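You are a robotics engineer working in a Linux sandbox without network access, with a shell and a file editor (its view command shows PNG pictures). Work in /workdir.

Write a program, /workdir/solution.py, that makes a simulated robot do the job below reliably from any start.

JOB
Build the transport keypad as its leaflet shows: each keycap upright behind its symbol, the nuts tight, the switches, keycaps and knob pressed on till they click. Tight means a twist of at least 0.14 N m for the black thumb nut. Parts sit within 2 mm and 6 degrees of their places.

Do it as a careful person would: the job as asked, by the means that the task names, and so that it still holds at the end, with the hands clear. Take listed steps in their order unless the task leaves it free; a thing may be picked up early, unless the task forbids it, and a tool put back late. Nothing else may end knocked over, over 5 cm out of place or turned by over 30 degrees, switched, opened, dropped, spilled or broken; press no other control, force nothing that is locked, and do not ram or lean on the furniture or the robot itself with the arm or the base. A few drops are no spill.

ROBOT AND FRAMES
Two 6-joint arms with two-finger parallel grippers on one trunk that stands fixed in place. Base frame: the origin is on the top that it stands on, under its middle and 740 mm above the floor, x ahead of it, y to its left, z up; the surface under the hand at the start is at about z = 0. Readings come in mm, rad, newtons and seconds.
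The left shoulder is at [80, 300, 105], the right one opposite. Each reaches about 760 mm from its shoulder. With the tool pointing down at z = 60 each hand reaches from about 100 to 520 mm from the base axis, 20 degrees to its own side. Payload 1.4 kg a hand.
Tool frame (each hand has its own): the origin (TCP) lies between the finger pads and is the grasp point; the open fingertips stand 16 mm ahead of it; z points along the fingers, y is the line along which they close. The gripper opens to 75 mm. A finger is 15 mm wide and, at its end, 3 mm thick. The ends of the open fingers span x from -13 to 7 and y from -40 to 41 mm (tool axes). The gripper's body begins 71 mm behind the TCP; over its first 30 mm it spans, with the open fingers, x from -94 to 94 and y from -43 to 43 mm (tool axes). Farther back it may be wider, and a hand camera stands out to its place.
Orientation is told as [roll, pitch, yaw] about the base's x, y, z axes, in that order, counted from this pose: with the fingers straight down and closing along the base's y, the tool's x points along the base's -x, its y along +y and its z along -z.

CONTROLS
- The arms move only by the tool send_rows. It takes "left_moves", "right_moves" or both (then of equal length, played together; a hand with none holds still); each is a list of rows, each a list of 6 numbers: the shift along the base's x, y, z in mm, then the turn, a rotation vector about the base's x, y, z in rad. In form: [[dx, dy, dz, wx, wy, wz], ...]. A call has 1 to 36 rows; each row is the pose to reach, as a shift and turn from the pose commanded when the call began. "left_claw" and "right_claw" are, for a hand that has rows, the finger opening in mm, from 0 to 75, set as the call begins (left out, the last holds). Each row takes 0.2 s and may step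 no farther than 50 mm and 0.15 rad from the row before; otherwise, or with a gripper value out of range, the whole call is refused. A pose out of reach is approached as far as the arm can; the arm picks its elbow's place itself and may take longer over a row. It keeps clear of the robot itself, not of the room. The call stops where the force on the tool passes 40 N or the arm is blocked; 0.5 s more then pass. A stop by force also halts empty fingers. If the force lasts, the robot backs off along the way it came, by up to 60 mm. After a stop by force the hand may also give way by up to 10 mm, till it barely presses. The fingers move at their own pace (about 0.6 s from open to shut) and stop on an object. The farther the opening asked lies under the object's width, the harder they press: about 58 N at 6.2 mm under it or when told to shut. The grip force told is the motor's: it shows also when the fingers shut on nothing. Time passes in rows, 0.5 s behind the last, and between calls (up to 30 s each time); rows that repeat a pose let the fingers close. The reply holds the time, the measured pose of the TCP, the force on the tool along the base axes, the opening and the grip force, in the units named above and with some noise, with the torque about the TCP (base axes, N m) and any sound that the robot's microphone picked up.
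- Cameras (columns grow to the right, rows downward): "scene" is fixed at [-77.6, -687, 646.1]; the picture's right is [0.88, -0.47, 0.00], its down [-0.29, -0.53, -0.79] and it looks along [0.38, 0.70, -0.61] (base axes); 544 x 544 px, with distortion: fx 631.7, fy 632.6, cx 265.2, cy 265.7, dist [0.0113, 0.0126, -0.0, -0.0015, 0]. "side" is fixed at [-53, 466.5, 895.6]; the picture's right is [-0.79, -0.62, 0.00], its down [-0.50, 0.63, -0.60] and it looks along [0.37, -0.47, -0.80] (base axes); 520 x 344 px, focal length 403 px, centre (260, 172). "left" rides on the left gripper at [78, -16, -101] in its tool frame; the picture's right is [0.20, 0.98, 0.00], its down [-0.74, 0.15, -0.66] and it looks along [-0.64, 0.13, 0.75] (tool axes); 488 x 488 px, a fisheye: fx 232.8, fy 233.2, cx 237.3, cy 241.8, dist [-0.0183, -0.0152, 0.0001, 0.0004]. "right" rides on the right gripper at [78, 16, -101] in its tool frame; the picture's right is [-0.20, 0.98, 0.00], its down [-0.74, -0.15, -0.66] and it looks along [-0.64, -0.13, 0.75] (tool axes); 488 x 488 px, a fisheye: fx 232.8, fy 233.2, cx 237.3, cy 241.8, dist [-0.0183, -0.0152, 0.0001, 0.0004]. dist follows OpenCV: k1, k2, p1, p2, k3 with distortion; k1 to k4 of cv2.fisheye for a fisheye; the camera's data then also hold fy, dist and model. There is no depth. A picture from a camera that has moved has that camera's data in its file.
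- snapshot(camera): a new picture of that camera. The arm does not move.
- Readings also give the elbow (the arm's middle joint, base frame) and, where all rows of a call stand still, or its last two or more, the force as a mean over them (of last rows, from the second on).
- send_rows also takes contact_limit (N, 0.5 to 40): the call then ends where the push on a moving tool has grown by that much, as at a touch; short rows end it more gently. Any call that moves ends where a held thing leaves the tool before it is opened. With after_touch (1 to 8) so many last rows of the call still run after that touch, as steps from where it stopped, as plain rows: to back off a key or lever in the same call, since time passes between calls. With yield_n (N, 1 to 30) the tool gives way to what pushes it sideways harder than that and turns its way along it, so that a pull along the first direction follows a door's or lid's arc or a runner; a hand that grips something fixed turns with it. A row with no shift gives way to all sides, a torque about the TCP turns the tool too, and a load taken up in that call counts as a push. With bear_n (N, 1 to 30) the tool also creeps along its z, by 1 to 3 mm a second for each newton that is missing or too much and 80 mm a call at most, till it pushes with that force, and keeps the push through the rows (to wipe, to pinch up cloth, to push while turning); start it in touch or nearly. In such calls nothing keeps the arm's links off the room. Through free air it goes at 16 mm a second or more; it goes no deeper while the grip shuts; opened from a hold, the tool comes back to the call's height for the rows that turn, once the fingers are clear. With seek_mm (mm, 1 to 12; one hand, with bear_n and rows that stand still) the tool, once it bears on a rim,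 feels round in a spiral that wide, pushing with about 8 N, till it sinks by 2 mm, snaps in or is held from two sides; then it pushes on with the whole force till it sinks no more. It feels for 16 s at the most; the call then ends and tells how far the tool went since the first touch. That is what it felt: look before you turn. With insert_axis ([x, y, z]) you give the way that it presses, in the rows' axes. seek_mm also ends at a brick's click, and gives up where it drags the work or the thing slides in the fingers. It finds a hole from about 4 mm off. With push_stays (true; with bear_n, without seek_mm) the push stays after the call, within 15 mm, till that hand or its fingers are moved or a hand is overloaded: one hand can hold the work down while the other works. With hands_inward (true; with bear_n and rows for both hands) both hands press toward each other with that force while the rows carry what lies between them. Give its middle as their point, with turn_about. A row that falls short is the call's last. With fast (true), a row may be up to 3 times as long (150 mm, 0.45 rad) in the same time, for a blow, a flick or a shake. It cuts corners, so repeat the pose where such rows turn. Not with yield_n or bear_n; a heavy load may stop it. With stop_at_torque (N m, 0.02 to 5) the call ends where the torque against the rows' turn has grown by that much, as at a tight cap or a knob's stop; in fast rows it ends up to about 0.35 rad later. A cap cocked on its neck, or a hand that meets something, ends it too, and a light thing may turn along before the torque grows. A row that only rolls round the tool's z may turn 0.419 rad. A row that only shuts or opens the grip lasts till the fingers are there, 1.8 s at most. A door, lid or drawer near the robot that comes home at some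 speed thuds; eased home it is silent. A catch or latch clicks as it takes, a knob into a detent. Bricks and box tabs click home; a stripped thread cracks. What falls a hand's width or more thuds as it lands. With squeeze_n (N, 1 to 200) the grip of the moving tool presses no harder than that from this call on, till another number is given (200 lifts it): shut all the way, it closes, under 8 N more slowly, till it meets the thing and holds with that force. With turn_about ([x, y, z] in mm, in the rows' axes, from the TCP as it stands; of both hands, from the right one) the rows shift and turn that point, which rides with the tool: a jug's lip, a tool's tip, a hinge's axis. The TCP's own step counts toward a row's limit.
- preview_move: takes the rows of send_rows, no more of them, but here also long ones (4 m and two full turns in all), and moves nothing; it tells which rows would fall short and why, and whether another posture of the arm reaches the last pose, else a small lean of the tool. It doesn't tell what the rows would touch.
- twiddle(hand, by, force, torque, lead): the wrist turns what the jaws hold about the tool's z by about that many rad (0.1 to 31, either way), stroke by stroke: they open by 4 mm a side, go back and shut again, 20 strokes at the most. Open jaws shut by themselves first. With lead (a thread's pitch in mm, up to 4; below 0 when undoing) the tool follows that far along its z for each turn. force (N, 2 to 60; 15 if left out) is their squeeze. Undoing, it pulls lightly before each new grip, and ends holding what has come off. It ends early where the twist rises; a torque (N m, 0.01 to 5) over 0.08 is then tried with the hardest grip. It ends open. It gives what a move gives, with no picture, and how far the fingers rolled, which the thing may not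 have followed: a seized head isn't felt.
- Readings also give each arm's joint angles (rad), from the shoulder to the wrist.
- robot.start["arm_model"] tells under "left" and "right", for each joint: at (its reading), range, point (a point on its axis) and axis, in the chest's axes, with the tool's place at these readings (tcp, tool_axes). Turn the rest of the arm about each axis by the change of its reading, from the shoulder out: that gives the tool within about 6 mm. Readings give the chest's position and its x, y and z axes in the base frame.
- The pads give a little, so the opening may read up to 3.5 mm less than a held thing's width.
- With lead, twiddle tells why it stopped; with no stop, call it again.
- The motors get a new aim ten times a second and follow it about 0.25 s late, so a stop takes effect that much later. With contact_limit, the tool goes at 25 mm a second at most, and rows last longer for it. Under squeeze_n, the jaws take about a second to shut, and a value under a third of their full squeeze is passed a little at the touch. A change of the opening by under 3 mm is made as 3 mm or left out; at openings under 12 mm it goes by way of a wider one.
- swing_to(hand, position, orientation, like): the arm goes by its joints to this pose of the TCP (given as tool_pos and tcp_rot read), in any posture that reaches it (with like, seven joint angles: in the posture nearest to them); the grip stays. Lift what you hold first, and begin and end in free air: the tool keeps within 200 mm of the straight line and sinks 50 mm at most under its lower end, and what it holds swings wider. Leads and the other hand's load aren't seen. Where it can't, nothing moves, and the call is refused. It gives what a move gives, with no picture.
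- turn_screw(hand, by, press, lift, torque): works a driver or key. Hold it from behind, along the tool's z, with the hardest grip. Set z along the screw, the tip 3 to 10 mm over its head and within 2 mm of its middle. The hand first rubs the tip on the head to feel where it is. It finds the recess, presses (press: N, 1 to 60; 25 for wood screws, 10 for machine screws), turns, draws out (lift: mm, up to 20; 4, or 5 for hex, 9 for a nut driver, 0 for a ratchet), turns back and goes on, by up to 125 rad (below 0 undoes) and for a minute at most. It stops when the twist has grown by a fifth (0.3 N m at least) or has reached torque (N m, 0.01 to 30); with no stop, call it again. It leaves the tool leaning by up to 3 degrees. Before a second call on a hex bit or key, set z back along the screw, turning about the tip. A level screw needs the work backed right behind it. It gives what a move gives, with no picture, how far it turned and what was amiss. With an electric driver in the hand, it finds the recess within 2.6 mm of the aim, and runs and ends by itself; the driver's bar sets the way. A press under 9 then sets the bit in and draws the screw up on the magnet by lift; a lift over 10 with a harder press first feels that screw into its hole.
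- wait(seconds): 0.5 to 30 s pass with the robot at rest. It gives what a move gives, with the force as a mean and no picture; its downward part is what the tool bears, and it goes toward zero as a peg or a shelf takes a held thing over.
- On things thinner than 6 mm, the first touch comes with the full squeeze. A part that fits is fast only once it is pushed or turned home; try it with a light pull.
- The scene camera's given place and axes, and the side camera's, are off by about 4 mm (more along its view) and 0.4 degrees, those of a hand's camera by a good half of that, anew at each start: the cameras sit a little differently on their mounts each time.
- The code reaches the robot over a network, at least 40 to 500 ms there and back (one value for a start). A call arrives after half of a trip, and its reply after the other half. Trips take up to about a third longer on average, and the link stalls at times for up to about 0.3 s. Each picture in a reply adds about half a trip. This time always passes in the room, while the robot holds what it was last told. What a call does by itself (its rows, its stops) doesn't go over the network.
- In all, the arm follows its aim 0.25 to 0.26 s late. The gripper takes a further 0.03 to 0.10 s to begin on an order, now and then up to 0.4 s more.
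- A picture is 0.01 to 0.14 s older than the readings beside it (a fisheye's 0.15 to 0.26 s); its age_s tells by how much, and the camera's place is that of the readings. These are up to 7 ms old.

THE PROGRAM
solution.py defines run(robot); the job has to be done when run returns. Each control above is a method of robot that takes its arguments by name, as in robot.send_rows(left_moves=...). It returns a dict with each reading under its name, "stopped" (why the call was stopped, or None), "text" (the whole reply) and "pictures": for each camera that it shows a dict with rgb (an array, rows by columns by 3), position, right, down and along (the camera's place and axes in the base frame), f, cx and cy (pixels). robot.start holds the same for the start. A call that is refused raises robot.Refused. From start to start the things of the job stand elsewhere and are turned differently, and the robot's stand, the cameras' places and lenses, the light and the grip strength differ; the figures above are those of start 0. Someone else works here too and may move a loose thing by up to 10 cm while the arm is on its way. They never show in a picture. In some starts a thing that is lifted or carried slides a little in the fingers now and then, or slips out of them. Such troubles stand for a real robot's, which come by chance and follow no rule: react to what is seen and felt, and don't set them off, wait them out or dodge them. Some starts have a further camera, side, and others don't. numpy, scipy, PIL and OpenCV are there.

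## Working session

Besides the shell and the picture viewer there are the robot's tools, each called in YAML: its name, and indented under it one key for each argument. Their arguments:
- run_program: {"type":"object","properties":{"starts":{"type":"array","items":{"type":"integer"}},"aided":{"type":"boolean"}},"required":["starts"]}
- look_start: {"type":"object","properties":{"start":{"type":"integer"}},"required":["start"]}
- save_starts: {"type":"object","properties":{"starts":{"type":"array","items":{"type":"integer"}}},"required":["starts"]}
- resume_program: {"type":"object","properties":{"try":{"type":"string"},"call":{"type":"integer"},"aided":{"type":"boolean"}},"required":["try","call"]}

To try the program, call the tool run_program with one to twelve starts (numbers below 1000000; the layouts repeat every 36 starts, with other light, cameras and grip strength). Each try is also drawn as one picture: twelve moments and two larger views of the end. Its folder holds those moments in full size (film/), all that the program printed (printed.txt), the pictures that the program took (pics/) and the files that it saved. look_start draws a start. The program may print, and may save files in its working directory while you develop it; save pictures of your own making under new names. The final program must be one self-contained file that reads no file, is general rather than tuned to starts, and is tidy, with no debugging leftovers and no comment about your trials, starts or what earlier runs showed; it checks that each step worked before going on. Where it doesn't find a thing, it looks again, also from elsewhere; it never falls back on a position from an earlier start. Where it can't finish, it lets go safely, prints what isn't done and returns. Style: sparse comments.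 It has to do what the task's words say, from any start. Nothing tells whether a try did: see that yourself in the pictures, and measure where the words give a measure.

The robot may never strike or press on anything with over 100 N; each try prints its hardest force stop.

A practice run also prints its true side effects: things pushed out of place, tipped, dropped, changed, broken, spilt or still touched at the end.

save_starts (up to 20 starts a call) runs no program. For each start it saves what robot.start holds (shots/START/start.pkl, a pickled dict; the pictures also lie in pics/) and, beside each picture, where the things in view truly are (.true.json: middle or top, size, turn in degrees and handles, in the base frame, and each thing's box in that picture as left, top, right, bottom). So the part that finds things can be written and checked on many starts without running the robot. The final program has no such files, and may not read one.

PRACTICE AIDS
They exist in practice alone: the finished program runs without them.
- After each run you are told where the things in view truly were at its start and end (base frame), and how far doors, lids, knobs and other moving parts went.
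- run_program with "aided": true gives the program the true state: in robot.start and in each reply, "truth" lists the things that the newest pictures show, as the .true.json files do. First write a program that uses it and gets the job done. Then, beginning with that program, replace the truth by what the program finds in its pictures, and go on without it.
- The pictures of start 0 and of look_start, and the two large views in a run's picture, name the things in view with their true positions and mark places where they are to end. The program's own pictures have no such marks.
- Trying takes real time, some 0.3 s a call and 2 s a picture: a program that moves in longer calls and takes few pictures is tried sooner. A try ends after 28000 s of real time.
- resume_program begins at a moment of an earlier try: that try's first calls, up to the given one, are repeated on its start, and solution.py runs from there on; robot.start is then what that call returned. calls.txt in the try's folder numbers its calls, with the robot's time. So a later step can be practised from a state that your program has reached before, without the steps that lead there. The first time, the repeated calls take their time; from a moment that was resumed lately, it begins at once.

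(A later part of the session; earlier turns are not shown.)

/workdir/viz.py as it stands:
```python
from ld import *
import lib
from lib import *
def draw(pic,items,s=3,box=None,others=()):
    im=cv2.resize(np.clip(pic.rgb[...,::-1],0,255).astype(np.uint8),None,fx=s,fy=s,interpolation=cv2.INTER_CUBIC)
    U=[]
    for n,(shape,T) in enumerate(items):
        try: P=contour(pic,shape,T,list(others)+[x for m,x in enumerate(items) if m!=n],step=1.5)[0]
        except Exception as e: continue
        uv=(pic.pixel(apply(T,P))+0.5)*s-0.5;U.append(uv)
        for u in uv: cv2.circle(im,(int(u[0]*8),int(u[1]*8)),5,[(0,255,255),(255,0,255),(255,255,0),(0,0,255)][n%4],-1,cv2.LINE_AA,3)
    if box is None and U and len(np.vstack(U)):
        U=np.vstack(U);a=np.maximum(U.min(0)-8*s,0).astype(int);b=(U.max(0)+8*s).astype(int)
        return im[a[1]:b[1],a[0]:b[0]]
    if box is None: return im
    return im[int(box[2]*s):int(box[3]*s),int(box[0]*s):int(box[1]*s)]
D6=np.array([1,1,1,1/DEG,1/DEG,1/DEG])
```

```bash
cd /workdir && ls -la . src runs && wc -l src/*.py && cat src/a_geo.py src/b_kin.py src/c_cam.py
```

```text
.:
total 210172
drwxr-xr-x  9 agent agent      4096 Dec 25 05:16 .
drwxr-xr-x 22 root  root       4096 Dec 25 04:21 ..
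drwxr-xr-x  2 agent agent      4096 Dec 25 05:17 __pycache__
-rw-r--r--  1 agent agent      1745 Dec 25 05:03 ba.py
-rw-r--r--  1 agent agent       131 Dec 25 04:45 build.py
-rw-r--r--  1 agent agent      2379 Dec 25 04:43 cam0.py
-rw-r--r--  1 agent agent      1820 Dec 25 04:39 dev.py
-rw-r--r--  1 agent agent      1496 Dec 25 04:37 k0.py
-rw-r--r--  1 agent agent      2284 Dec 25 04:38 kin.py
-rw-r--r--  1 agent agent       505 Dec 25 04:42 ld.py
-rw-r--r--  1 agent agent     27929 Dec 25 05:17 lib.py
-rw-r--r--  1 agent agent       866 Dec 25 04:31 mont.py
drwxr-xr-x  2 agent agent      4096 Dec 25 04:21 pics
-rw-r--r--  1 agent agent      2711 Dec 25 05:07 rig.py
drwxr-xr-x  9 agent agent      4096 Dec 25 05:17 runs
drwxr-xr-x 38 agent agent      4096 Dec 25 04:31 shots
-rw-r--r--  1 agent agent      1204 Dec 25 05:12 show.py
-rw-r--r--  1 agent agent      4421 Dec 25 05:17 solution.py
drwxr-xr-x  2 agent agent      4096 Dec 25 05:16 src
drwxr-xr-x  3 agent agent      4096 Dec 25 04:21 start0
-rw-r--r--  1 agent agent      1307 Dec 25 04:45 t1.py
-rw-r--r--  1 agent agent       777 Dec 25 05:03 t10.py
-rw-r--r--  1 agent agent      4134 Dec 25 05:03 t11.py
-rw-r--r--  1 agent agent      1766 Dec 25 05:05 t12.py
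-rw-r--r--  1 agent agent       504 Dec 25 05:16 t13.py
-rw-r--r--  1 agent agent      1857 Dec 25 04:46 t2.py
-rw-r--r--  1 agent agent     54833 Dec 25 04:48 t3.pkl
-rw-r--r--  1 agent agent      2118 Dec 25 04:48 t3.py
-rw-r--r--  1 agent agent      1379 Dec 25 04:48 t4.py
-rw-r--r--  1 agent agent      1296 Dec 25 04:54 t5.py
-rw-r--r--  1 agent agent      2002 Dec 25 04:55 t6.py
-rw-r--r--  1 agent agent       628 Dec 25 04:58 t7.py
-rw-r--r--  1 agent agent       665 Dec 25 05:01 t8.py
-rw-r--r--  1 agent agent 214973940 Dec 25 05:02 t9.pkl
-rw-r--r--  1 agent agent      3334 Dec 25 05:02 t9.py
drwxr-xr-x  2 agent agent      4096 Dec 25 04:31 v
-rw-r--r--  1 agent agent       907 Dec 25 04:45 viz.py

runs:
total 36
drwxr-xr-x 9 agent agent 4096 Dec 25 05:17 .
drwxr-xr-x 9 agent agent 4096 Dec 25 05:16 ..
drwxr-xr-x 3 agent agent 4096 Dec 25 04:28 002_start1
drwxr-xr-x 4 agent agent 4096 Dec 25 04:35 004_start0
drwxr-xr-x 4 agent agent 4096 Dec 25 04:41 005_start0
drwxr-xr-x 4 agent agent 4096 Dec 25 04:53 006_start14
drwxr-xr-x 5 agent agent 4096 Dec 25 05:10 007_start0
drwxr-xr-x 5 agent agent 4096 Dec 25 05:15 008_start0
drwxr-xr-x 5 agent agent 4096 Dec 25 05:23 009_start0

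src:
total 48
drwxr-xr-x 2 agent agent 4096 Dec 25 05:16 .
drwxr-xr-x 9 agent agent 4096 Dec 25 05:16 ..
-rw-r--r-- 1 agent agent 1733 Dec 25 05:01 a_geo.py
-rw-r--r-- 1 agent agent 1536 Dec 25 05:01 b_kin.py
-rw-r--r-- 1 agent agent 9876 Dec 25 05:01 c_cam.py
-rw-r--r-- 1 agent agent 3994 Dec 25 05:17 d_parts.py
-rw-r--r-- 1 agent agent 4985 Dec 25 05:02 e_map.py
-rw-r--r-- 1 agent agent 3780 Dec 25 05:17 f_arm.py
-rw-r--r-- 1 agent agent 2025 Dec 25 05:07 g_see.py
   89 src/a_geo.py
   33 src/b_kin.py
  210 src/c_cam.py
   83 src/d_parts.py
  132 src/e_map.py
   94 src/f_arm.py
   52 src/g_see.py
  693 total
"""Builds the transport keypad: circuit board, switch plate, nuts, switches, keycaps, knob."""
import cv2
import numpy as np
from scipy import ndimage
from scipy.spatial.transform import Rotation

# ---------------------------------------------------------------- geometry

DOWN = np.diag([-1., 1., -1.])
DEG = np.pi / 180


def rx(a):
    c, s = np.cos(a), np.sin(a)
    return np.array([[1, 0, 0], [0, c, -s], [0, s, c]])


def ry(a):
    c, s = np.cos(a), np.sin(a)
    return np.array([[c, 0, s], [0, 1, 0], [-s, 0, c]])


def rz(a):
    c, s = np.cos(a), np.sin(a)
    return np.array([[c, -s, 0], [s, c, 0], [0, 0, 1]])


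def se3(R, p):
    T = np.eye(4)
    T[:3, :3], T[:3, 3] = R, p
    return T


def at(x=0., y=0., z=0., yaw=0.):
    return se3(rz(yaw), (x, y, z))


def inv(T):
    return se3(T[:3, :3].T, -T[:3, :3].T @ T[:3, 3])


def apply(T, P):
    return np.asarray(P, float) @ T[:3, :3].T + T[:3, 3]


def turn(w):
    return Rotation.from_rotvec(np.array(w, float)).as_matrix()


def rotvec(R):
    return Rotation.from_matrix(R).as_rotvec()


def twist(v):
    return se3(turn(v[3:6]), v[:3])


def untwist(T):
    return np.r_[T[:3, 3], rotvec(T[:3, :3])]


def yaw_of(T):
    return np.arctan2(T[1, 0], T[0, 0])


def tilt_of(T):
    return np.arccos(np.clip(abs(T[2, 2]), 0, 1))


def wrap(a, period=2 * np.pi):
    return (a + period / 2) % period - period / 2


def norm(v):
    return np.linalg.norm(v, axis=-1)


def unit(v):
    return v / (norm(v)[..., None] + 1e-12)



def carry(T):
    """Takes a small motion given in the axes T is placed in to T's own axes."""
    R, A = T[:3, :3].T, np.zeros((6, 6))
    A[:3, :3] = A[3:, 3:] = R
    A[:3, 3:] = R @ np.cross(np.eye(3), T[:3, 3]).T
    return A


# ---------------------------------------------------------------- arm kinematics

FEET = {'left': np.array([60., 300., 105.]), 'right': np.array([60., -300., 105.])}
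UPPER, FORE, CRANK = 264., np.hypot(245, 60), np.arctan2(60, 245)
WRIST = np.array([-44, 0, -166.25])
AXES = (2, 1, 1, 1, 0, 2)
LOW = np.array([-1.9, -1.45, 0.42, -1.48, -1.4, -1.98])
HIGH = np.array([1.9, 1.95, 3.0, 1.48, 1.4, 1.98])


def forward(foot, q):
    """The frames of the six joints and of the tool."""
    frames = [foot @ at(yaw=q[0])]
    for R, p in ((ry(q[1]), (20, 0, 0)), (ry(q[2] - np.pi / 2), (0, 0, UPPER)), (ry(q[3] - np.pi / 2), (245, 0, 60)),
                 (rx(q[4]), (0, 0, -74)), (rz(q[5]), (0, 0, 0)), (DOWN, WRIST)):
        frames.append(frames[-1] @ se3(R, p))
    return frames


def inverse(hand, T):
    """Joint angles for a tool pose; one out of reach gives angles beyond the limits."""
    C = apply(T, WRIST) - FEET[hand]
    swing = np.arctan2(C[1], C[0])
    M = rz(-swing) @ T[:3, :3] @ DOWN
    pitch, lean, roll = np.arctan2(M[0, 2], M[2, 2]), np.arcsin(-M[1, 2]), np.arctan2(M[1, 0], M[1, 1])
    W = rz(-swing) @ C + ry(pitch) @ (0, 0, 74) - (20, 0, 0)
    span = np.hypot(W[0], W[2])
    bend = np.arccos(np.clip((UPPER ** 2 + FORE ** 2 - span ** 2) / (2 * UPPER * FORE), -1, 1))
    lift = np.arctan2(W[0], W[2]) - np.arccos(np.clip((UPPER ** 2 + span ** 2 - FORE ** 2) / (2 * UPPER * span), -1, 1))
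    elbow = np.pi - bend + CRANK
    return np.array([swing, lift, elbow, pitch + np.pi - lift - elbow, lean, roll])

# ---------------------------------------------------------------- cameras and shapes

class Picture:
    def __init__(self, data):
        self.rgb = np.asarray(data['rgb'])[..., :3].astype(np.float32)
        self.f = np.array([data['f'], data.get('fy', data['f'])])
        self.c = np.array([data['cx'], data['cy']])
        self.model, self.k = data.get('model'), data.get('dist')
        u, _, vt = np.linalg.svd(np.array([data['right'], data['down'], data['along']]).T)
        self.T = se3(u @ vt, data['position'])

    def pixel(self, P):
        P = np.asarray(P, float)
        if self.model == 'fisheye':
            r = np.hypot(P[..., 0], P[..., 1]) + 1e-9
            t = np.arctan2(r, P[..., 2])
            return P[..., :2] * (t * self.bulge(t) / r)[..., None] * self.f + self.c
        m = P[..., :2] / np.maximum(P[..., 2:], 1e-3)
        if self.model:
            k1, k2, p1, p2, k3 = self.k
            x, y = m[..., 0], m[..., 1]
            s = np.minimum(x * x + y * y, 2)
            g = 1 + s * (k1 + s * (k2 + s * k3))
            m = np.stack([x * g + 2 * p1 * x * y + p2 * (s + 2 * x * x),
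                          y * g + p1 * (s + 2 * y * y) + 2 * p2 * x * y], -1)
        return m * self.f + self.c

    def bulge(self, t):
        s, k = np.minimum(t * t, 2.5), self.k
        return 1 + s * (k[0] + s * (k[1] + s * (k[2] + s * k[3])))

    def ray(self, uv):
        m = (np.asarray(uv, float) - self.c) / self.f
        if self.model != 'fisheye':
            v = np.concatenate([m, np.ones_like(m[..., :1])], -1)
            for _ in range(3):
                v[..., :2] += (uv - self.pixel(v)) / self.f
            return unit(v)
        t = d = norm(m) + 1e-9
        for _ in range(6):
            t = d / self.bulge(t)
        return np.concatenate([m * (np.sin(t) / d)[..., None], np.cos(t)[..., None]], -1)

    def inside(self, uv, margin=3):
        h, w = self.rgb.shape[:2]
        ok = (uv > margin).all(-1) & (uv < np.array([w, h]) - 1 - margin).all(-1)
        if self.model == 'fisheye':
            ok &= norm(uv - self.c) < RIM - margin
        return ok

    def sample(self, uv, image=None):
        uv = np.ascontiguousarray(uv, np.float32)
        return cv2.remap(self.rgb if image is None else image, uv[..., 0], uv[..., 1], cv2.INTER_LINEAR)


RIM = 244
ANY = (np.nan,) * 3
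HIDDEN = (-1., -1., -1.)


def rect(w, d, x=0., y=0., cut=0.):
    a, b = w / 2, d / 2
    if not cut:
        return np.array([(a, -b), (a, b), (-a, b), (-a, -b)]) + (x, y)
    return np.array([(a - cut, -b), (a, cut - b), (a, b - cut), (a - cut, b),
                     (cut - a, b), (-a, b - cut), (-a, cut - b), (cut - a, -b)]) + (x, y)


def disc(d, x=0., y=0., n=16):
    a = np.arange(n) * 2 * np.pi / n
    return np.stack([np.cos(a), np.sin(a)], 1) * d / (1 + np.cos(np.pi / n)) + (x, y)


class Solid:
    """A convex body through stacked outlines [(outline, z), ...]."""

    def __init__(self, colour, *rings, side=None, crease=False, weight=1.):
        V = np.array([np.c_[o, np.broadcast_to(z, len(o))] for o, z in rings], float)
        m, n = V.shape[:2]
        nxt, i = np.roll(V, -1, 1), np.arange(n)
        N = unit(np.cross(nxt[:-1] + nxt[1:] - V[:-1] - V[1:], V[1:] + nxt[1:] - V[:-1] - nxt[:-1])).reshape(-1, 3)
        self.N = np.vstack([N, (0, 0, -1), (0, 0, 1)])
        self.d = (self.N @ V.reshape(-1, 3).T).max(1)
        band = [np.full(n, len(N))] + [k * n + i for k in range(m - 1)] + [np.full(n, len(N) + 1)]
        self.A = np.vstack([V.reshape(-1, 3), V[:-1].reshape(-1, 3)])
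        self.B = np.vstack([nxt.reshape(-1, 3), V[1:].reshape(-1, 3)])
        self.F = np.vstack([np.c_[band[k], band[k + 1]] for k in range(m)]
                           + [np.c_[np.roll(b, 1), b] for b in band[1:-1]])
        self.crease = crease & (self.F[:, 1] == len(N) + 1)
        up = np.clip(self.N[:, 2:], 0, 1)
        self.colours = np.array(colour) * (1 if colour is HIDDEN else 0.5 + 0.5 * up) * np.ones_like(up)
        if side is not None:
            self.colours[:-1] = side
        self.centre = V.reshape(-1, 3).mean(0)
        self.radius = norm(V - self.centre).max() + 1e-3
        self.weight = weight


def prism(colour, outline, z0, z1, **kw):
    return Solid(colour, (outline, z0), (outline, z1), **kw)


def decal(colour, outline, z, **kw):
    return prism(colour, outline, z, z + 0.03, side=colour, **kw)


def cast(scene, rays, ground=ANY):
    """Distance, colour and scene index of what each camera ray meets first."""
    far = np.full(len(rays), np.inf)
    colour = np.tile(np.array(ground, float), (len(rays), 1))
    owner = np.full(len(rays), -1)
    for index, (shape, T) in enumerate(scene):
        eye, D = inv(T)[:3, 3], rays @ T[:3, :3]
        for s in shape:
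            c = s.centre - eye
            k = np.nonzero(c @ c - np.maximum(D @ c, 0) ** 2 < s.radius ** 2)[0]
            if not len(k):
                continue
            slope = D[k] @ s.N.T
            t = (s.d - s.N @ eye) / np.where(abs(slope) < 1e-9, 1e-9, slope)
            enter = np.where(slope <= -1e-9, t, -np.inf)
            face, t0 = enter.argmax(1), enter.max(1)
            hit = (t0 <= np.where(slope > -1e-9, t, np.inf).min(1)) & (t0 > 0) & (t0 < far[k])
            k = k[hit]
            far[k], colour[k], owner[k] = t0[hit], s.colours[face[hit]], index
    return far, colour, owner


def contour(pic, shape, T, others=(), ground=ANY, step=2.5):
    """Visible edge points of a shape: place, picture normal, expected colour step, weight."""
    eye = inv(T)[:3, 3]
    A, B, W, ids = [], [], [], []
    for n, s in enumerate(shape):
        front = (s.N @ eye > s.d)[s.F]
        k = np.nonzero((front[:, 0] != front[:, 1]) | (s.crease & front[:, 1]))[0] if s.weight else []
        A.append(s.A[k]), B.append(s.B[k]), W.append(np.full(len(k), s.weight)), ids.append(np.c_[[n] * len(k), k])
    A, B, W, ids = np.vstack(A), np.vstack(B), np.concatenate(W), np.vstack(ids)
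    length = np.minimum(norm(pic.pixel(apply(T, A)) - pic.pixel(apply(T, B))), 500)
    count = np.where(length > 0.7, np.maximum(np.round(length / step), 1), 0).astype(int)
    e = np.repeat(np.arange(len(A)), count)
    t = (np.arange(len(e)) - np.repeat(np.cumsum(count) - count, count) + 0.5) / count[e]
    P = A[e] + (B - A)[e] * t[:, None]
    Pc = apply(T, P)
    uv = pic.pixel(Pc)
    along = unit(pic.pixel(apply(T, P + 0.1 * unit(B - A)[e])) - uv)
    normal = along[:, ::-1] * (1, -1)
    k = np.nonzero(pic.inside(uv) & (Pc[:, 2] > 0))[0]
    rays = np.vstack([unit(Pc[k]), pic.ray(uv[k] + 0.8 * normal[k]), pic.ray(uv[k] - 0.8 * normal[k])])
    far, colour, _ = cast([(shape, T), *others], rays, ground)
    colour = colour.reshape(3, -1, 3)
    jump = colour[1] - colour[2]
    seen = (far[:len(k)] > norm(Pc[k]) - 0.5) & ~(colour[1:, :, 0] < 0).any(0) & ~(norm(jump) < 14)
    k = k[seen]
    weight = (W * np.minimum(length / np.maximum(count, 1) / step, 1))[e]
    pic.ids = np.c_[ids[e], t][k]
    return P[k], normal[k], jump[seen], weight[k]


def find_edges(pic, uv, normal, jump, reach):
    """Offset along each normal to the best matching edge, and that edge's strength."""
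    s = np.arange(-reach - 1.5, reach + 1.51, 0.5)
    line = uv[:, None] + normal[:, None] * s[:, None]
    along = (normal[:, ::-1] * (1, -1))[:, None]
    profile = (pic.sample(line) + pic.sample(line + 0.8 * along) + pic.sample(line - 0.8 * along)) / 3
    level = profile.mean((1, 2))[:, None] + 30
    g = profile[:, 4:] - profile[:, :-4] + 0.6 * (profile[:, 3:-1] - profile[:, 1:-3])
    s = s[2:-2]
    known = ~np.isnan(jump[:, 0])
    g = np.where(known[:, None], np.einsum('nsc,nc->ns', g, unit(np.nan_to_num(jump))), norm(g)) / level
    peak = (g[:, 1:-1] >= g[:, :-2]) & (g[:, 1:-1] > g[:, 2:]) & pic.inside(line[:, 3:-3], 2)
    merit = np.where(peak, np.sqrt(np.clip(g[:, 1:-1], 0, 1)) * np.exp(-0.7 * (s[1:-1] / reach) ** 2), 0)
    j, i = merit.argmax(1) + 1, np.arange(len(uv))
    a, b, c = g[i, j - 1], g[i, j], g[i, j + 1]
    offset = s[j] + 0.25 * np.clip((a - c) / np.minimum(a - 2 * b + c, -1e-6), -1, 1)
    return offset, np.where(merit.max(1) > 0, b, 0)


class Fit:
    """Pose T of a shape in a camera's frame, pulled onto the picture's edges.

    slack is the prior spread of the pose about its first guess, in the shape's axes, as six sigmas or a covariance."""

    def __init__(self, pic, shape, T, slack, others=(), ground=ANY, reach=(6, 3, 2), start=None):
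        prior = np.linalg.inv(covariance(slack))
        self.T, self.score, self.count = T if start is None else start, 0., 0.
        for r in reach:
            P, normal, jump, w = contour(pic, shape, self.T, others, ground)
            if len(P) < 6:
                self.score = self.count = 0.
                return
            uv = pic.pixel(apply(self.T, P))
            offset, strength = find_edges(pic, uv, normal, jump, r)
            goal = (uv * normal).sum(1) + offset
            trust = w * np.clip((strength - 0.06) / 0.25, 0, 1)
            for scale in np.geomspace(r, max(r / 4, 0.5), 4):
                Pc = apply(self.T, P)
                uv = pic.pixel(Pc)
                miss = goal - (uv * normal).sum(1)
                G = np.stack([((pic.pixel(Pc + 0.01 * a) - uv) * normal).sum(1) / 0.01 for a in self.T[:3, :3].T], 1)
                J = np.c_[G, np.cross(P, G)]
                k = trust / (1 + (miss / scale) ** 2) ** 2 / 0.6 ** 2
                self.info = J.T @ (J * k[:, None])
                move = np.linalg.solve(self.info + prior, J.T @ (k * miss) - prior @ untwist(inv(T) @ self.T))
                self.T = self.T @ twist(move)
        self.pull = (self.info + prior) @ untwist(inv(T) @ self.T)
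        self.count = (trust * np.exp(-0.5 * (miss / 0.8) ** 2)).sum()
        self.score = self.count / w.sum()
        self.detail = P, normal, goal, trust, miss, pic.ids
```

```bash
cd /workdir && cat src/d_parts.py src/e_map.py src/f_arm.py src/g_see.py
```

```text
# ---------------------------------------------------------------- the parts

BLACK, TABLE, WOOD = (32, 30, 28), (130, 122, 115), (190, 140, 80)
BRASS, INK, CHALK, RED = (140, 95, 25), (45, 40, 36), (230, 215, 195), (180, 48, 40)
TIP = 16.
KEYS = [-87 + 23 * i for i in range(7)]
STUDS, ENCODER = (-115, 115), 83
BASE_TOP, BOSS_TOP, STUD_TOP = 13, 20.4, 40
BOARD, SPACER, PLATE = 1.6, 3.5, 1.5


def arrow(back, tip, half=4.4):
    return np.array([(back, half), (back, -half), (tip, 0)])[::1 if tip > back else -1]


CAPS = {'grey': ((125, 117, 108), INK, [rect(1.8, 8.3, -3.6), arrow(4.4, -2.4, 4.2)]),
        'blue': ((48, 85, 145), CHALK, [arrow(5.3, 0.1), arrow(0, -5.3)]),
        'green': ((55, 132, 62), CHALK, [arrow(-3.6, 5.1)]),
        'white': ((215, 200, 180), INK, [rect(8, 8)]),
        'red': ((170, 45, 36), CHALK, [disc(9.1)]),
        'yellow': ((200, 150, 35), INK, [arrow(-5.3, -0.1), arrow(0, 5.3)]),
        'purple': ((108, 48, 122), CHALK, [rect(3.1, 8.5, -2.4), rect(3.1, 8.5, 2.4)])}


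def fingers(width, grow=0.):
    """The gripper in tool axes; grown, it only hides what lies behind it."""
    colour = HIDDEN if grow else (45, 40, 36)
    shape = [prism(HIDDEN, rect(110, 200, -41), -120, -66, weight=0)]
    for side in (1, -1):
        rings = []
        for x0, x1, y0, y1, z in ((-5.3, 6.6, -0.35, 2.35, 14.1), (-28.3, 6.7, 0.3, 6.9, -12.4), (-62, 7.2, 3, 24.6, -56.4)):
            o = rect(x1 - x0 + 2 * grow, y1 - y0 + 2 * grow, (x0 + x1) / 2, (y0 + y1 + width) / 2)
            rings.append((o if side > 0 else (o * (1, -1))[::-1], z + grow))
        shape += [Solid(colour, rings[1], rings[0]), Solid(colour, rings[2], rings[1])]
    return shape


def base_shape():
    wide, narrow = rect(260.5, 74, cut=1.6), rect(257.3, 70.8, cut=1.6)
    shape = [Solid((40, 62, 95), (narrow, 3), (wide, 4.6), (wide, 11.4), (narrow, BASE_TOP))]
    shape += [prism(BLACK, rect(8, 36, x), BASE_TOP, 20) for x in (-60, 0, 60)]
    for x in STUDS:
        shape += [prism(BRASS, disc(18, x), BASE_TOP, BOSS_TOP, side=(25, 22, 12), crease=True),
                  Solid(ANY, (disc(4.4, x, n=8), BOSS_TOP), (disc(4.4, x, n=8), 39), (disc(2.8, x, n=8), STUD_TOP), weight=0.3)]
    return shape + [decal(cap[0], rect(16, 8.6, x, -30.2), BASE_TOP) for x, cap in zip(KEYS, CAPS.values())]


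def board_shape():
    shape = [prism((40, 90, 50), rect(256, 50), -BOARD, 0)]
    shape += [prism(BRASS, disc(6.5, x, y, 8), 0, SPACER, side=(22, 24, 10), crease=True)
              for x in (-115, -52.5, 16.5, 115) for y in (-14, 14)]
    shape += [decal(ANY, disc(6, x, n=12), 0) for x in STUDS] + [decal((25, 35, 28), disc(3.2, x, n=8), 0) for x in KEYS]
    return shape + [prism((120, 115, 110), rect(12, 12, ENCODER), 0, 2.8, side=(20, 30, 20), crease=True),
                    prism(ANY, disc(6, ENCODER, n=8), 2.8, 17, weight=0.3)]


def plate_shape():
    holes = [rect(14, 14, x) for x in KEYS] + [disc(5.5, x, n=12) for x in STUDS] + [disc(8, ENCODER, n=12)]
    return [prism((150, 150, 150), rect(256, 50), -PLATE, 0)] + [decal((55, 52, 35), hole, 0) for hole in holes]


def tray_shape(rails):
    return [prism(WOOD, rect(300, 260), 0, 8)] + [prism(WOOD, rect(138, 8, 74, y), 8, 18, crease=True, weight=0.3) for y in rails]


def nut_shape():
    return [prism(BLACK, disc(15), 0, 4), prism(BLACK, disc(21.4), 4, 13), decal((8, 8, 8), disc(5.4, n=8), 13)]


def switch_shape():
    return [prism(BLACK, rect(14, 14), 0, 5), prism(BLACK, rect(15.8, 15.8), 5, 5.6),
            Solid((205, 200, 190), (rect(15.5, 15.5), 5.6), (rect(13.8, 13.8), 10), crease=True),
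            prism(RED, rect(6.1, 6.1), 10, 11), prism(RED, rect(4, 1.2), 11, 14.6), prism(RED, rect(1.2, 4), 11, 14.6)]


def cap_shape(colour, ink, symbol):
    return [Solid(colour, (rect(18, 18, cut=0.5), 0), (rect(14.8, 14.8, cut=0.5), 10), crease=True)] + [decal(ink, o, 10) for o in symbol]


def knob_shape():
    return [prism((175, 165, 155), disc(29.5, n=24), 0, 18, side=ANY, crease=True)]


# ---------------------------------------------------------------- what is known

class Belief:
    """One Kalman filter over the arms' errors and the poses of all things."""

    def __init__(self):
        self.P, self.members = np.zeros((0, 0)), []

    def join(self, member, size):
        n = len(self.P)
        self.P = np.pad(self.P, (0, size))
        self.members.append(member)
        return slice(n, n + size)

    def reset(self, slot, spread):
        self.P[slot], self.P[:, slot] = 0, 0
        self.loosen(slot, spread)

    def loosen(self, slot, spread):
        self.P[slot, slot] += covariance(spread)

    def update(self, H, info, pull):
        PH = self.P @ H.T
        K = PH @ np.linalg.inv(np.eye(len(H)) + info @ H @ PH)
        self.P -= K @ info @ PH.T
        self.P = (self.P + self.P.T) / 2
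        change = K @ pull
        for member in self.members:
            member.shift(change[member.slot])


def covariance(spread):
    spread = np.asarray(spread, float)
    return np.diag(spread ** 2) if spread.ndim == 1 else spread


class Thing:
    """A body whose pose T is kept relative to its parent: the table, a hand or another thing."""

    def __init__(self, belief, kind, shape):
        self.belief, self.kind, self.shape = belief, kind, shape
        self.parent, self.T, self.slot = None, None, belief.join(self, 6)

    def put(self, T, spread, parent=None):
        self.T, self.parent = T, parent
        self.belief.reset(self.slot, spread)

    def shift(self, change):
        if self.T is not None:
            self.T = self.T @ twist(change)

    @property
    def pose(self):
        return self.parent.pose @ self.T if self.parent else self.T

    def jacobian(self):
        J = carry(self.T) @ self.parent.jacobian() if self.parent else np.zeros((6, len(self.belief.P)))
        J[:, self.slot] += np.eye(6)
        return J


class Hand:
    """Where a hand and its camera truly are, given the readings.

    The errors are: foot pose, joint offsets, backlash, sag, a local remainder and the camera's mount."""

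    SPREAD = np.array([[2, 2, 3, .02, .02, .001], [.03] * 6, [.003] * 6, [.012] * 6,
                       [.3, .3, .3, .003, .003, .003], [2, 2, 3, .006, .006, .006]])

    def __init__(self, belief, name, start):
        self.belief, self.name, self.slot = belief, name, belief.join(self, 36)
        belief.reset(self.slot, self.SPREAD.ravel())
        self.errors, self.play = np.zeros((6, 6)), np.zeros(6)
        self.read = self.reading(start)
        self.q, self.width = inverse(name, self.read), start[name + '_width']
        self.mount = se3((inv(self.read) @ Picture(start['pictures'][name]).T)[:3, :3], (78, 16 if name == 'right' else -16, -101))

    def reading(self, reply):
        return se3(Rotation.from_euler('xyz', reply[self.name + '_tcp_rot']).as_matrix() @ DOWN, reply[self.name + '_tool_pos'])

    def shift(self, change):
        self.errors += change.reshape(6, 6)

    def follow(self, read):
        """Take a new reading: the backlash follows the joints and the local remainder fades."""
        q = inverse(self.name, read)
        self.play = np.clip(self.play + (q - self.q) / 0.003, -1, 1)
        fresh = 1 - np.exp(-abs(q - self.q).max() / 0.15)
        keep, P = np.sqrt(1 - fresh), self.belief.P
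        local = slice(self.slot.start + 24, self.slot.start + 30)
        self.errors[4] *= keep
        P[local] *= keep
        P[:, local] *= keep
        self.belief.loosen(self.slot, (self.SPREAD * np.array([[.01], [.01], [.01], [.01], [1], [0]])).ravel() * np.sqrt(fresh))
        self.read, self.q = read, q

    def chain(self, q):
        foot = at(*FEET[self.name]) @ twist(self.errors[0])
        frames = forward(foot, q)
        load = (frames[5][:3, 3] + frames[6][:3, 3]) / 2
        moment = np.array([np.cross(load - F[:3, 3], (0, 0, -1)) @ F[:3, a] / 300 for F, a in zip(frames, AXES)])
        frames = forward(foot, q + self.errors[1] + self.errors[2] * self.play + self.errors[3] * moment)
        return foot, frames, moment, frames[6] @ twist(self.errors[4])

    @property
    def pose(self):
        return self.chain(self.q)[-1]

    @property
    def lens(self):
        return self.mount @ twist(self.errors[5])

    def jacobian(self):
        foot, frames, moment, T = self.chain(self.q)
        joints = np.stack([carry(inv(F) @ T)[:, 3 + a] for F, a in zip(frames, AXES)], 1)
        J = np.zeros((6, len(self.belief.P)))
        J[:, self.slot][:, :30] = np.hstack([carry(inv(foot) @ T), joints, joints * self.play, joints * moment, np.eye(6)])
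        return J

    def camera_jacobian(self):
        J = carry(self.lens) @ self.jacobian()
        J[:, self.slot][:, 30:] += np.eye(6)
        return J

    def as_read(self, goal):
        """The reading at which the hand is truly at goal."""
        read = goal
        for _ in range(3):
            read = read @ inv(self.chain(inverse(self.name, read))[-1]) @ goal
        return read


# ---------------------------------------------------------------- moving an arm

def stance(hand, T):
    """A tool pose as swing, reach and height of the wrist, and the wrist's three angles."""
    C, q = apply(T, WRIST) - FEET[hand], inverse(hand, T)
    return np.array([q[0], np.hypot(C[0], C[1]), C[2], q[1] + q[2] + q[3] - np.pi, q[4], q[5]])


def from_stance(hand, s):
    R = rz(s[0]) @ ry(s[3]) @ rx(s[4]) @ rz(s[5]) @ DOWN
    return se3(R, FEET[hand] + rz(s[0]) @ (s[1], 0, s[2]) - R @ WRIST)


def room(hand, T):
    """How far the joints are from their limits at this pose, in rad."""
    q = inverse(hand, T)
    return min((q - LOW).min(), (HIGH - q).min())


def drawn_in(hand, s):
    """The pose of a stance, drawn toward the arm's foot as far as its reach requires."""
    s = s.copy()
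    for _ in range(100):
        T = from_stance(hand, s)
        q = inverse(hand, T)
        if q[3] < HIGH[3] and q[2] > LOW[2]:
            break
        s[1] -= 2
    return T


def sweep(hand, start, end, step=32.):
    """Poses that lead round the arm's foot from start to end."""
    a, b = stance(hand, start), stance(hand, end)
    fine = [drawn_in(hand, a + (b - a) * t) for t in np.linspace(0, 1, 9)]
    moves = np.array([untwist(inv(A) @ B) for A, B in zip(fine, fine[1:])])
    n = int(8 * max(norm(moves[:, :3]).max() / step, norm(moves[:, 3:]).max() / 0.13) + 0.999)
    marks = np.r_[(np.arange(n) + 0.5) / n, 1] if n > 1 else [1]
    return [drawn_in(hand, a + (b - a) * t) for t in marks]


class Arm(Hand):
    def __init__(self, robot, belief, name):
        super().__init__(belief, name, robot.start)
        self.robot, self.aim, self.reply = robot, self.read, robot.start

    def take(self, reply):
        self.reply, self.width = reply, reply[self.name + '_width']
        self.follow(self.reading(reply))
        return reply

    def send(self, path, claw=None, **options):
        """Run poses given as readings. The robot counts from its own aim, which is tracked here."""
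        if claw is not None:
            options[self.name + '_claw'] = float(claw)
        for k in range(0, len(path), 36):
            part = path[k:k + 36]
            rows = [np.r_[T[:3, 3] - self.aim[:3, 3], rotvec(T[:3, :3] @ self.aim[:3, :3].T)].tolist() for T in part]
            reply = self.take(self.robot.send_rows(**{self.name + '_moves': rows}, **options))
            if reply['stopped'] or 'out of reach' in reply['text']:
                self.aim = self.read
                return False
            self.aim = part[-1]
        return True

    def press(self, *goals, step=32., hold=1, **options):
        """Go through true poses; the last may lie beyond what the tool touches."""
        path = [self.aim]
        for goal in goals:
            path += sweep(self.name, path[-1], self.as_read(goal), step)
        return self.send(path[1:] + path[-1:] * hold, **options)

    def move(self, *goals, **options):
        """Go through true poses in free air, learning how far the arm rests off its aim."""
        done = self.press(*goals, **options)
        self.aim = self.aim @ twist(0.5 * untwist(inv(self.aim) @ self.read))
        return done

    def settle(self, goal, within=(0.5, 1.), tries=4):
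        """Nudge the arm till it rests at goal, within so many mm across and in height."""
        for _ in range(tries):
            miss = self.pose[:3, 3] - goal[:3, 3]
            if norm(miss[:2]) < within[0] and abs(miss[2]) < within[1]:
                break
            self.aim = self.read
            self.press(goal, hold=0)

    def stay(self, rows=2, **options):
        return self.send([self.aim] * rows, **options)

    def picture(self):
        return Picture(self.robot.snapshot(camera=self.name)['pictures'][self.name])


# ---------------------------------------------------------------- measuring

FLOOR = (.12, .12, .12, .002, .002, .002)


class View:
    """One picture of a hand's camera, against which things are measured."""

    def __init__(self, arm, things, pic=None):
        self.arm, self.things, self.pic = arm, things, pic or arm.picture()

    @property
    def camera(self):
        return self.arm.pose @ self.arm.lens

    def scene(self, *without):
        to_camera = inv(self.camera)
        return [(fingers(self.arm.width, 1.2), inv(self.arm.lens))] + [
            (t.shape, to_camera @ t.pose) for t in self.things if t.T is not None and t not in without]

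    def accept(self, H, fit):
        blunt = np.linalg.inv(np.eye(6) + fit.info @ covariance(FLOOR))
        self.arm.belief.update(H, blunt @ fit.info, blunt @ fit.pull)

    def fit_fingers(self):
        Z, P = inv(self.arm.lens), self.arm.belief.P
        H = np.zeros((6, len(P)))
        H[:, self.arm.slot][:, 30:] = -carry(Z)
        fit = Fit(self.pic, fingers(self.arm.width), Z, H @ P @ H.T + covariance(FLOOR), ground=(150, 130, 100), reach=(8, 4, 2))
        if fit.score > 0.5:
            self.accept(H, fit)
        return fit

    def fit(self, thing):
        Z = inv(self.camera) @ thing.pose
        H = thing.jacobian() - carry(Z) @ self.arm.camera_jacobian()
        S = H @ self.arm.belief.P @ H.T + covariance(FLOOR)
        others, (sx, sy) = self.scene(thing), np.sqrt(np.diag(S)[:2])
        if max(sx, sy) < 3.5:
            return H, Fit(self.pic, thing.shape, Z, S, others, TABLE, (6, 3, 2) if max(sx, sy) > 1 else (4, 2, 2))
        fits = [Fit(self.pic, thing.shape, Z, S, others, TABLE, (12, 7, 4, 2), Z @ at(i * sx, j * sy))
                for i in (-1, 0, 1) for j in (-1, 0, 1)]
        return H, max(fits, key=lambda f: f.count)

    def see(self, thing, least=0.5):
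        H, fit = self.fit(thing)
        good = fit.score > least and fit.count > 12
        if good:
            self.accept(H, fit)
        return good
```

```bash
cd /workdir && cat rig.py solution.py show.py build.py
```

```text
# development harness: logging, overlays, checkpoints
import sys,os,pickle,time;sys.path.insert(0,'/workdir')
import lib
from lib import *
from viz import draw,D6
np.set_printoptions(precision=2,suppress=True,linewidth=220)
class Tap:
    def __init__(s,robot): s.r=robot;s.start=robot.start;s.n=0;s.Refused=robot.Refused;s.log=[('start',{},robot.start)];s.f=open('out.txt','w');s.t=0
    def __getattr__(s,k):
        def call(**kw):
            r=getattr(s.r,k)(**kw);s.n+=1;s.log.append((k,kw,r));s.t=r.get('time',s.t);return r
        return call
    def say(s,*a): print('[%d t%.0f]'%(s.n,s.t),*a,file=s.f,flush=True)
TAP=None
def say(*a): TAP.say(*a)
def extra(r): return [l for l in r['text'].split('\n') if not l.startswith(('left_','right_','time','chest','right joints','left joints'))]
def tap(robot):
    global TAP
    TAP=Tap(robot);os.makedirs('ov',exist_ok=True)
    take=Arm.take
    def take2(s,r):
        take(s,r);P=s.pose;k,kw,_=TAP.log[-1]
        o={a:b for a,b in kw.items() if 'moves' not in a};n=len(kw.get(s.name+'_moves',[]))
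        say(s.name[0],k[:4],n,o or '',P[:3,3],'yaw%.1f tilt%.1f'%(yaw_of(P@se3(DOWN,(0,0,0)))/DEG,tilt_of(P)/DEG),'F',np.array(r.get(s.name+'_mean force',r[s.name+'_force'])),'w',s.width,r[s.name+'_grip_force'],*extra(r));return r
    Arm.take=take2
    fit=View.fit
    def fit2(s,th):
        t0=time.process_time();H,f=fit(s,th);Z=inv(s.camera)@th.pose
        say('  fit',th.kind,'%.2f %d'%(f.score,f.count),untwist(inv(Z)@f.T)*D6,'sd',np.sqrt(np.diag(H@s.arm.belief.P@H.T))[:3],'%.2fs'%(time.process_time()-t0))
        if not hasattr(s,'drawn'): s.drawn=[];VIEWS.append(s);s.n=TAP.n;s.state=dict(q=s.arm.q.copy(),play=s.arm.play.copy(),width=s.arm.width,name=s.arm.name,lens=s.arm.lens,C=s.camera)
        s.drawn.append((th.kind,f.T,f.score,f.count));s.all=[(t.kind,inv(s.camera)@t.pose) for t in s.things if t.T is not None]
        return H,f
    View.fit=fit2
    return TAP
VIEWS=[]
def finish():
    pickle.dump([dict(n=v.n,pic=dict(v.pic.__dict__,rgb=v.pic.rgb.astype(np.uint8),ids=None),drawn=v.drawn,all=v.all,**v.state) for v in VIEWS],open('views.pkl','wb'))
    pickle.dump([(k,kw,{a:b for a,b in r.items() if a!='pictures' or k=='start'}) for k,kw,r in TAP.log],open('calls.pkl','wb'))
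def save(name,state):
    arms=[m for m in state['belief'].members if isinstance(m,Arm)]
    for a in arms: a.robot=None
    pickle.dump(state,open(name+'.pkl','wb'));say('CHECKPOINT',name)
    for a in arms: a.robot=TAP
def load(path):
    st=pickle.load(open(path,'rb'))
    for a in st['belief'].members:
        if isinstance(a,Arm): a.robot=TAP
    return st
def down(x,y,z,yaw=0.): return se3(rz(yaw)@DOWN,(x,y,z))
def up(T,d): return at(z=d)@T
import sys; sys.path.insert(0,'/workdir')
from rig import *
def run(robot):
  robot=tap(robot)
  try:
    b=Belief();L,R=Arm(robot,b,'left'),Arm(robot,b,'right');th=[]
    def mk(kind,shape,T,sp): t=Thing(b,kind,shape);t.put(T,sp);th.append(t);return t
    flat=(3,3,.1,.001,.001,.03)
    base=mk('base',base_shape(),at(314,-1,0,154*DEG),flat)
    tray=mk('tray',tray_shape(()),at(335,-285,0,-4*DEG),flat)
    rack=mk('rack',tray_shape((-65,65)),at(341,267,0,0),flat)
    plate=mk('plate',plate_shape(),at(379,267,19.5,-90*DEG),(3,3,.2,.002,.002,.03))
    board=mk('board',board_shape(),se3(rz(162*DEG)@ry(-5*DEG),(488,269,13)),(4,4,4,.05,.05,.03))
    nuts=[mk('nut',nut_shape(),at(x,y,8),flat) for x,y in((437,-205),(436,-249))]
    sw=[mk('switch',switch_shape(),at(x,y,8,a*DEG),flat) for x,y,a in((291,351,0),(291,295,0),(291,239,0),(291,183,0),(231,323,0),(242,282,-15),(231,211,0))]
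    caps=[mk(k,cap_shape(*CAPS[k]),at(x,y,8,a*DEG),flat) for k,(x,y,a) in zip(CAPS,((252,-225,-94),(320,-257,-94),(252,-343,-21),(312,-369,-94),(343,-199,-34),(248,-280,-94),(316,-313,-94)))]
    knob=mk('knob',knob_shape(),at(406,-350,8),flat)
    ST=dict(belief=b,L=L,R=R,th=th)
    for a in(L,R): say('fingers',View(a,th,Picture(robot.start['pictures'][a.name])).fit_fingers().score)
    def look(a,*ts):
        v=View(a,th);return [v.see(t) for t in ts]
    for T in (down(400,290,100),down(450,280,70),down(400,260,70,1.4),down(330,250,90,-.6)):
        L.move(T,hold=2);look(L,plate,board)
    look(L,*sw)
    for T in (down(330,60,90,-.6),down(290,-10,70,-2.)):
        L.move(T,hold=2);look(L,base)
    L.move(down(300,300,120))
    for T,ts in ((down(350,-280,120),[tray,*caps,*nuts]),(down(330,-60,110,.3),[base]),(down(290,40,70,1.5),[base]),(down(330,0,60,-.45),[base])):
        R.move(T,hold=2);look(R,*ts)
    G=lambda x,y,z,yaw: base.pose@down(x,y,z,yaw)
    R.move(G(0,0,13+TIP+25,np.pi),claw=55,hold=2);look(R,base)
    R.move(G(0,0,13+TIP+2,np.pi),step=10);R.settle(G(0,0,13+TIP+1,np.pi),(1,1))
    R.stay(5,claw=0)
    base.put(inv(R.pose)@base.pose,(1,1,1,.02,.02,.03),R)
    goal=at(245,-10,0,180*DEG)
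    R.move(up(R.pose,25),up(goal,25)@inv(base.T),step=15,hold=2);look(R,base)
    R.press(up(goal,-3)@inv(base.T),step=5,hold=2)
    P=base.pose;R.stay(4,claw=55);base.put(at(P[0,3],P[1,3],0,yaw_of(P)),flat)
    R.move(up(R.pose,50),hold=2);look(R,base);say('base',untwist(base.pose)*D6)
    R.move(down(300,-300,120))
    for part,seat,below in((board,at(z=BOSS_TOP+BOARD),BOARD+3),(plate,at(z=BOSS_TOP+BOARD+SPACER+PLATE),PLATE+2.5)):
        g=down(10 if part is board else 0,0,-below+TIP,np.pi)
        L.move(up(L.pose,20),down(300,300,90),up(part.pose@g,30),claw=68,hold=2);look(L,part)
        L.move(up(part.pose@g,1),step=10);L.settle(part.pose@g,(1,.7))
        L.stay(6,claw=0,squeeze_n=30)
        part.put(inv(L.pose)@part.pose,(1,2,1,.04,.04,.03),L)
        L.move(up(L.pose,45),down(330,200,75),base.pose@at(0,-35,34)@seat@inv(part.T),hold=2);look(L,part,base)
        L.move(base.pose@at(0,0,25)@seat@inv(part.T),hold=2);look(L,part,base)
        L.settle(base.pose@at(0,0,23)@seat@inv(part.T),(.5,2))
        for dz in (17,10,3,-3):
            L.press(base.pose@at(0,0,dz)@seat@inv(part.T),step=4);say('on base',untwist(inv(base.pose@seat)@part.pose)*D6)
        L.stay(4,claw=64);part.put(seat,(.5,.5,.5,.005,.005,.005),base)
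        L.move(up(L.pose,40),hold=2);look(L,base,part);say('on base',untwist(part.T)*D6)
    L.move(down(300,300,100))
    save('c1',ST)
    nut=nuts[0];g=down(0,0,3+TIP)
    R.move(up(nut.pose@g,25),claw=40,hold=2);look(R,nut,nuts[1],knob)
    R.move(up(nut.pose@g,1),step=10);R.settle(nut.pose@g,(.7,.7));look(R,nut)
    R.stay(6,claw=0,squeeze_n=25)
    T=inv(R.pose)@nut.pose;T[1,3]=0;nut.put(T,(.7,.2,.5,.01,.01,.001),R);look(R,nut)
    seat=lambda dz:base.pose@at(115,0,STUD_TOP+dz,np.pi+1.2)@inv(nut.T)
    R.move(up(R.pose,45),seat(10),hold=2);look(R,nut,base,plate)
    R.move(seat(4));R.settle(seat(3),(.4,1.5));look(R,nut,base,plate);R.settle(seat(3),(.4,1.5))
    save('c2',ST)
    for dz in (0,-3,-6,-9,-12):
        R.press(seat(dz),step=3);say('nut',(inv(base.pose)@nut.pose)[:3,3]-(115,0,STUD_TOP))
    look(R,nut,base,plate)
    save('c3',ST)
    for i in range(2):
        R.take(robot.twiddle(hand='right',by=12,lead=0.8,torque=0.2));say('nut',(inv(base.pose)@nut.pose)[:3,3]-(115,0,STUD_TOP))
        View(R,th).fit(base)
  finally: finish()
# show.py RUN n1 n2 ... : overlays of the fits in the views taken at those calls
from viz import *
import sys,glob
def shape_of(kind):
    if kind in CAPS: return cap_shape(*CAPS[kind])
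    return tray_shape((-65,65) if kind=='rack' else ()) if kind in('rack','tray') else getattr(lib,kind+'_shape')()
def load_views(run):
    d=glob.glob(f'/workdir/runs/{int(run.split(":")[0]):03d}_*')[0]
    V=pickle.load(open(d+'/views.pkl','rb'))
    for v in V:
        p=Picture.__new__(Picture);p.__dict__.update(v['pic']);p.rgb=p.rgb.astype(np.float32);v['pic']=p
    return V
if __name__=='__main__':
    a=sys.argv[1:];s=2;box=(0,488,0,400);cols=2;plain=False
    while a[0][0]=='-':
        o=a.pop(0)
        if o=='-z': s=4;box=(140,340,100,300);cols=3
        if o=='-s': s=1.3;cols=3
        if o=='-p': plain=True
    V={v['n']:v for v in load_views(a[0])};ims=[]
    for n in a[1:]:
        v=V[int(n)];kinds=[d[0] for d in v['drawn']]
        ims.append(draw(v['pic'],[] if plain else [(shape_of(d[0]),d[1]) for d in v['drawn']],s,box,[(fingers(v['width'],1.2),inv(v['lens']))]+[(shape_of(k),T) for k,T in v['all'] if k not in kinds]))
    mont(ims,'/workdir/v/a.png',min(cols,len(ims)),labels=a[1:])
import glob,sys
src=''.join(open(f).read() for f in sorted(glob.glob('/workdir/src/*.py')))
open('/workdir/lib.py','w').write(src)
```

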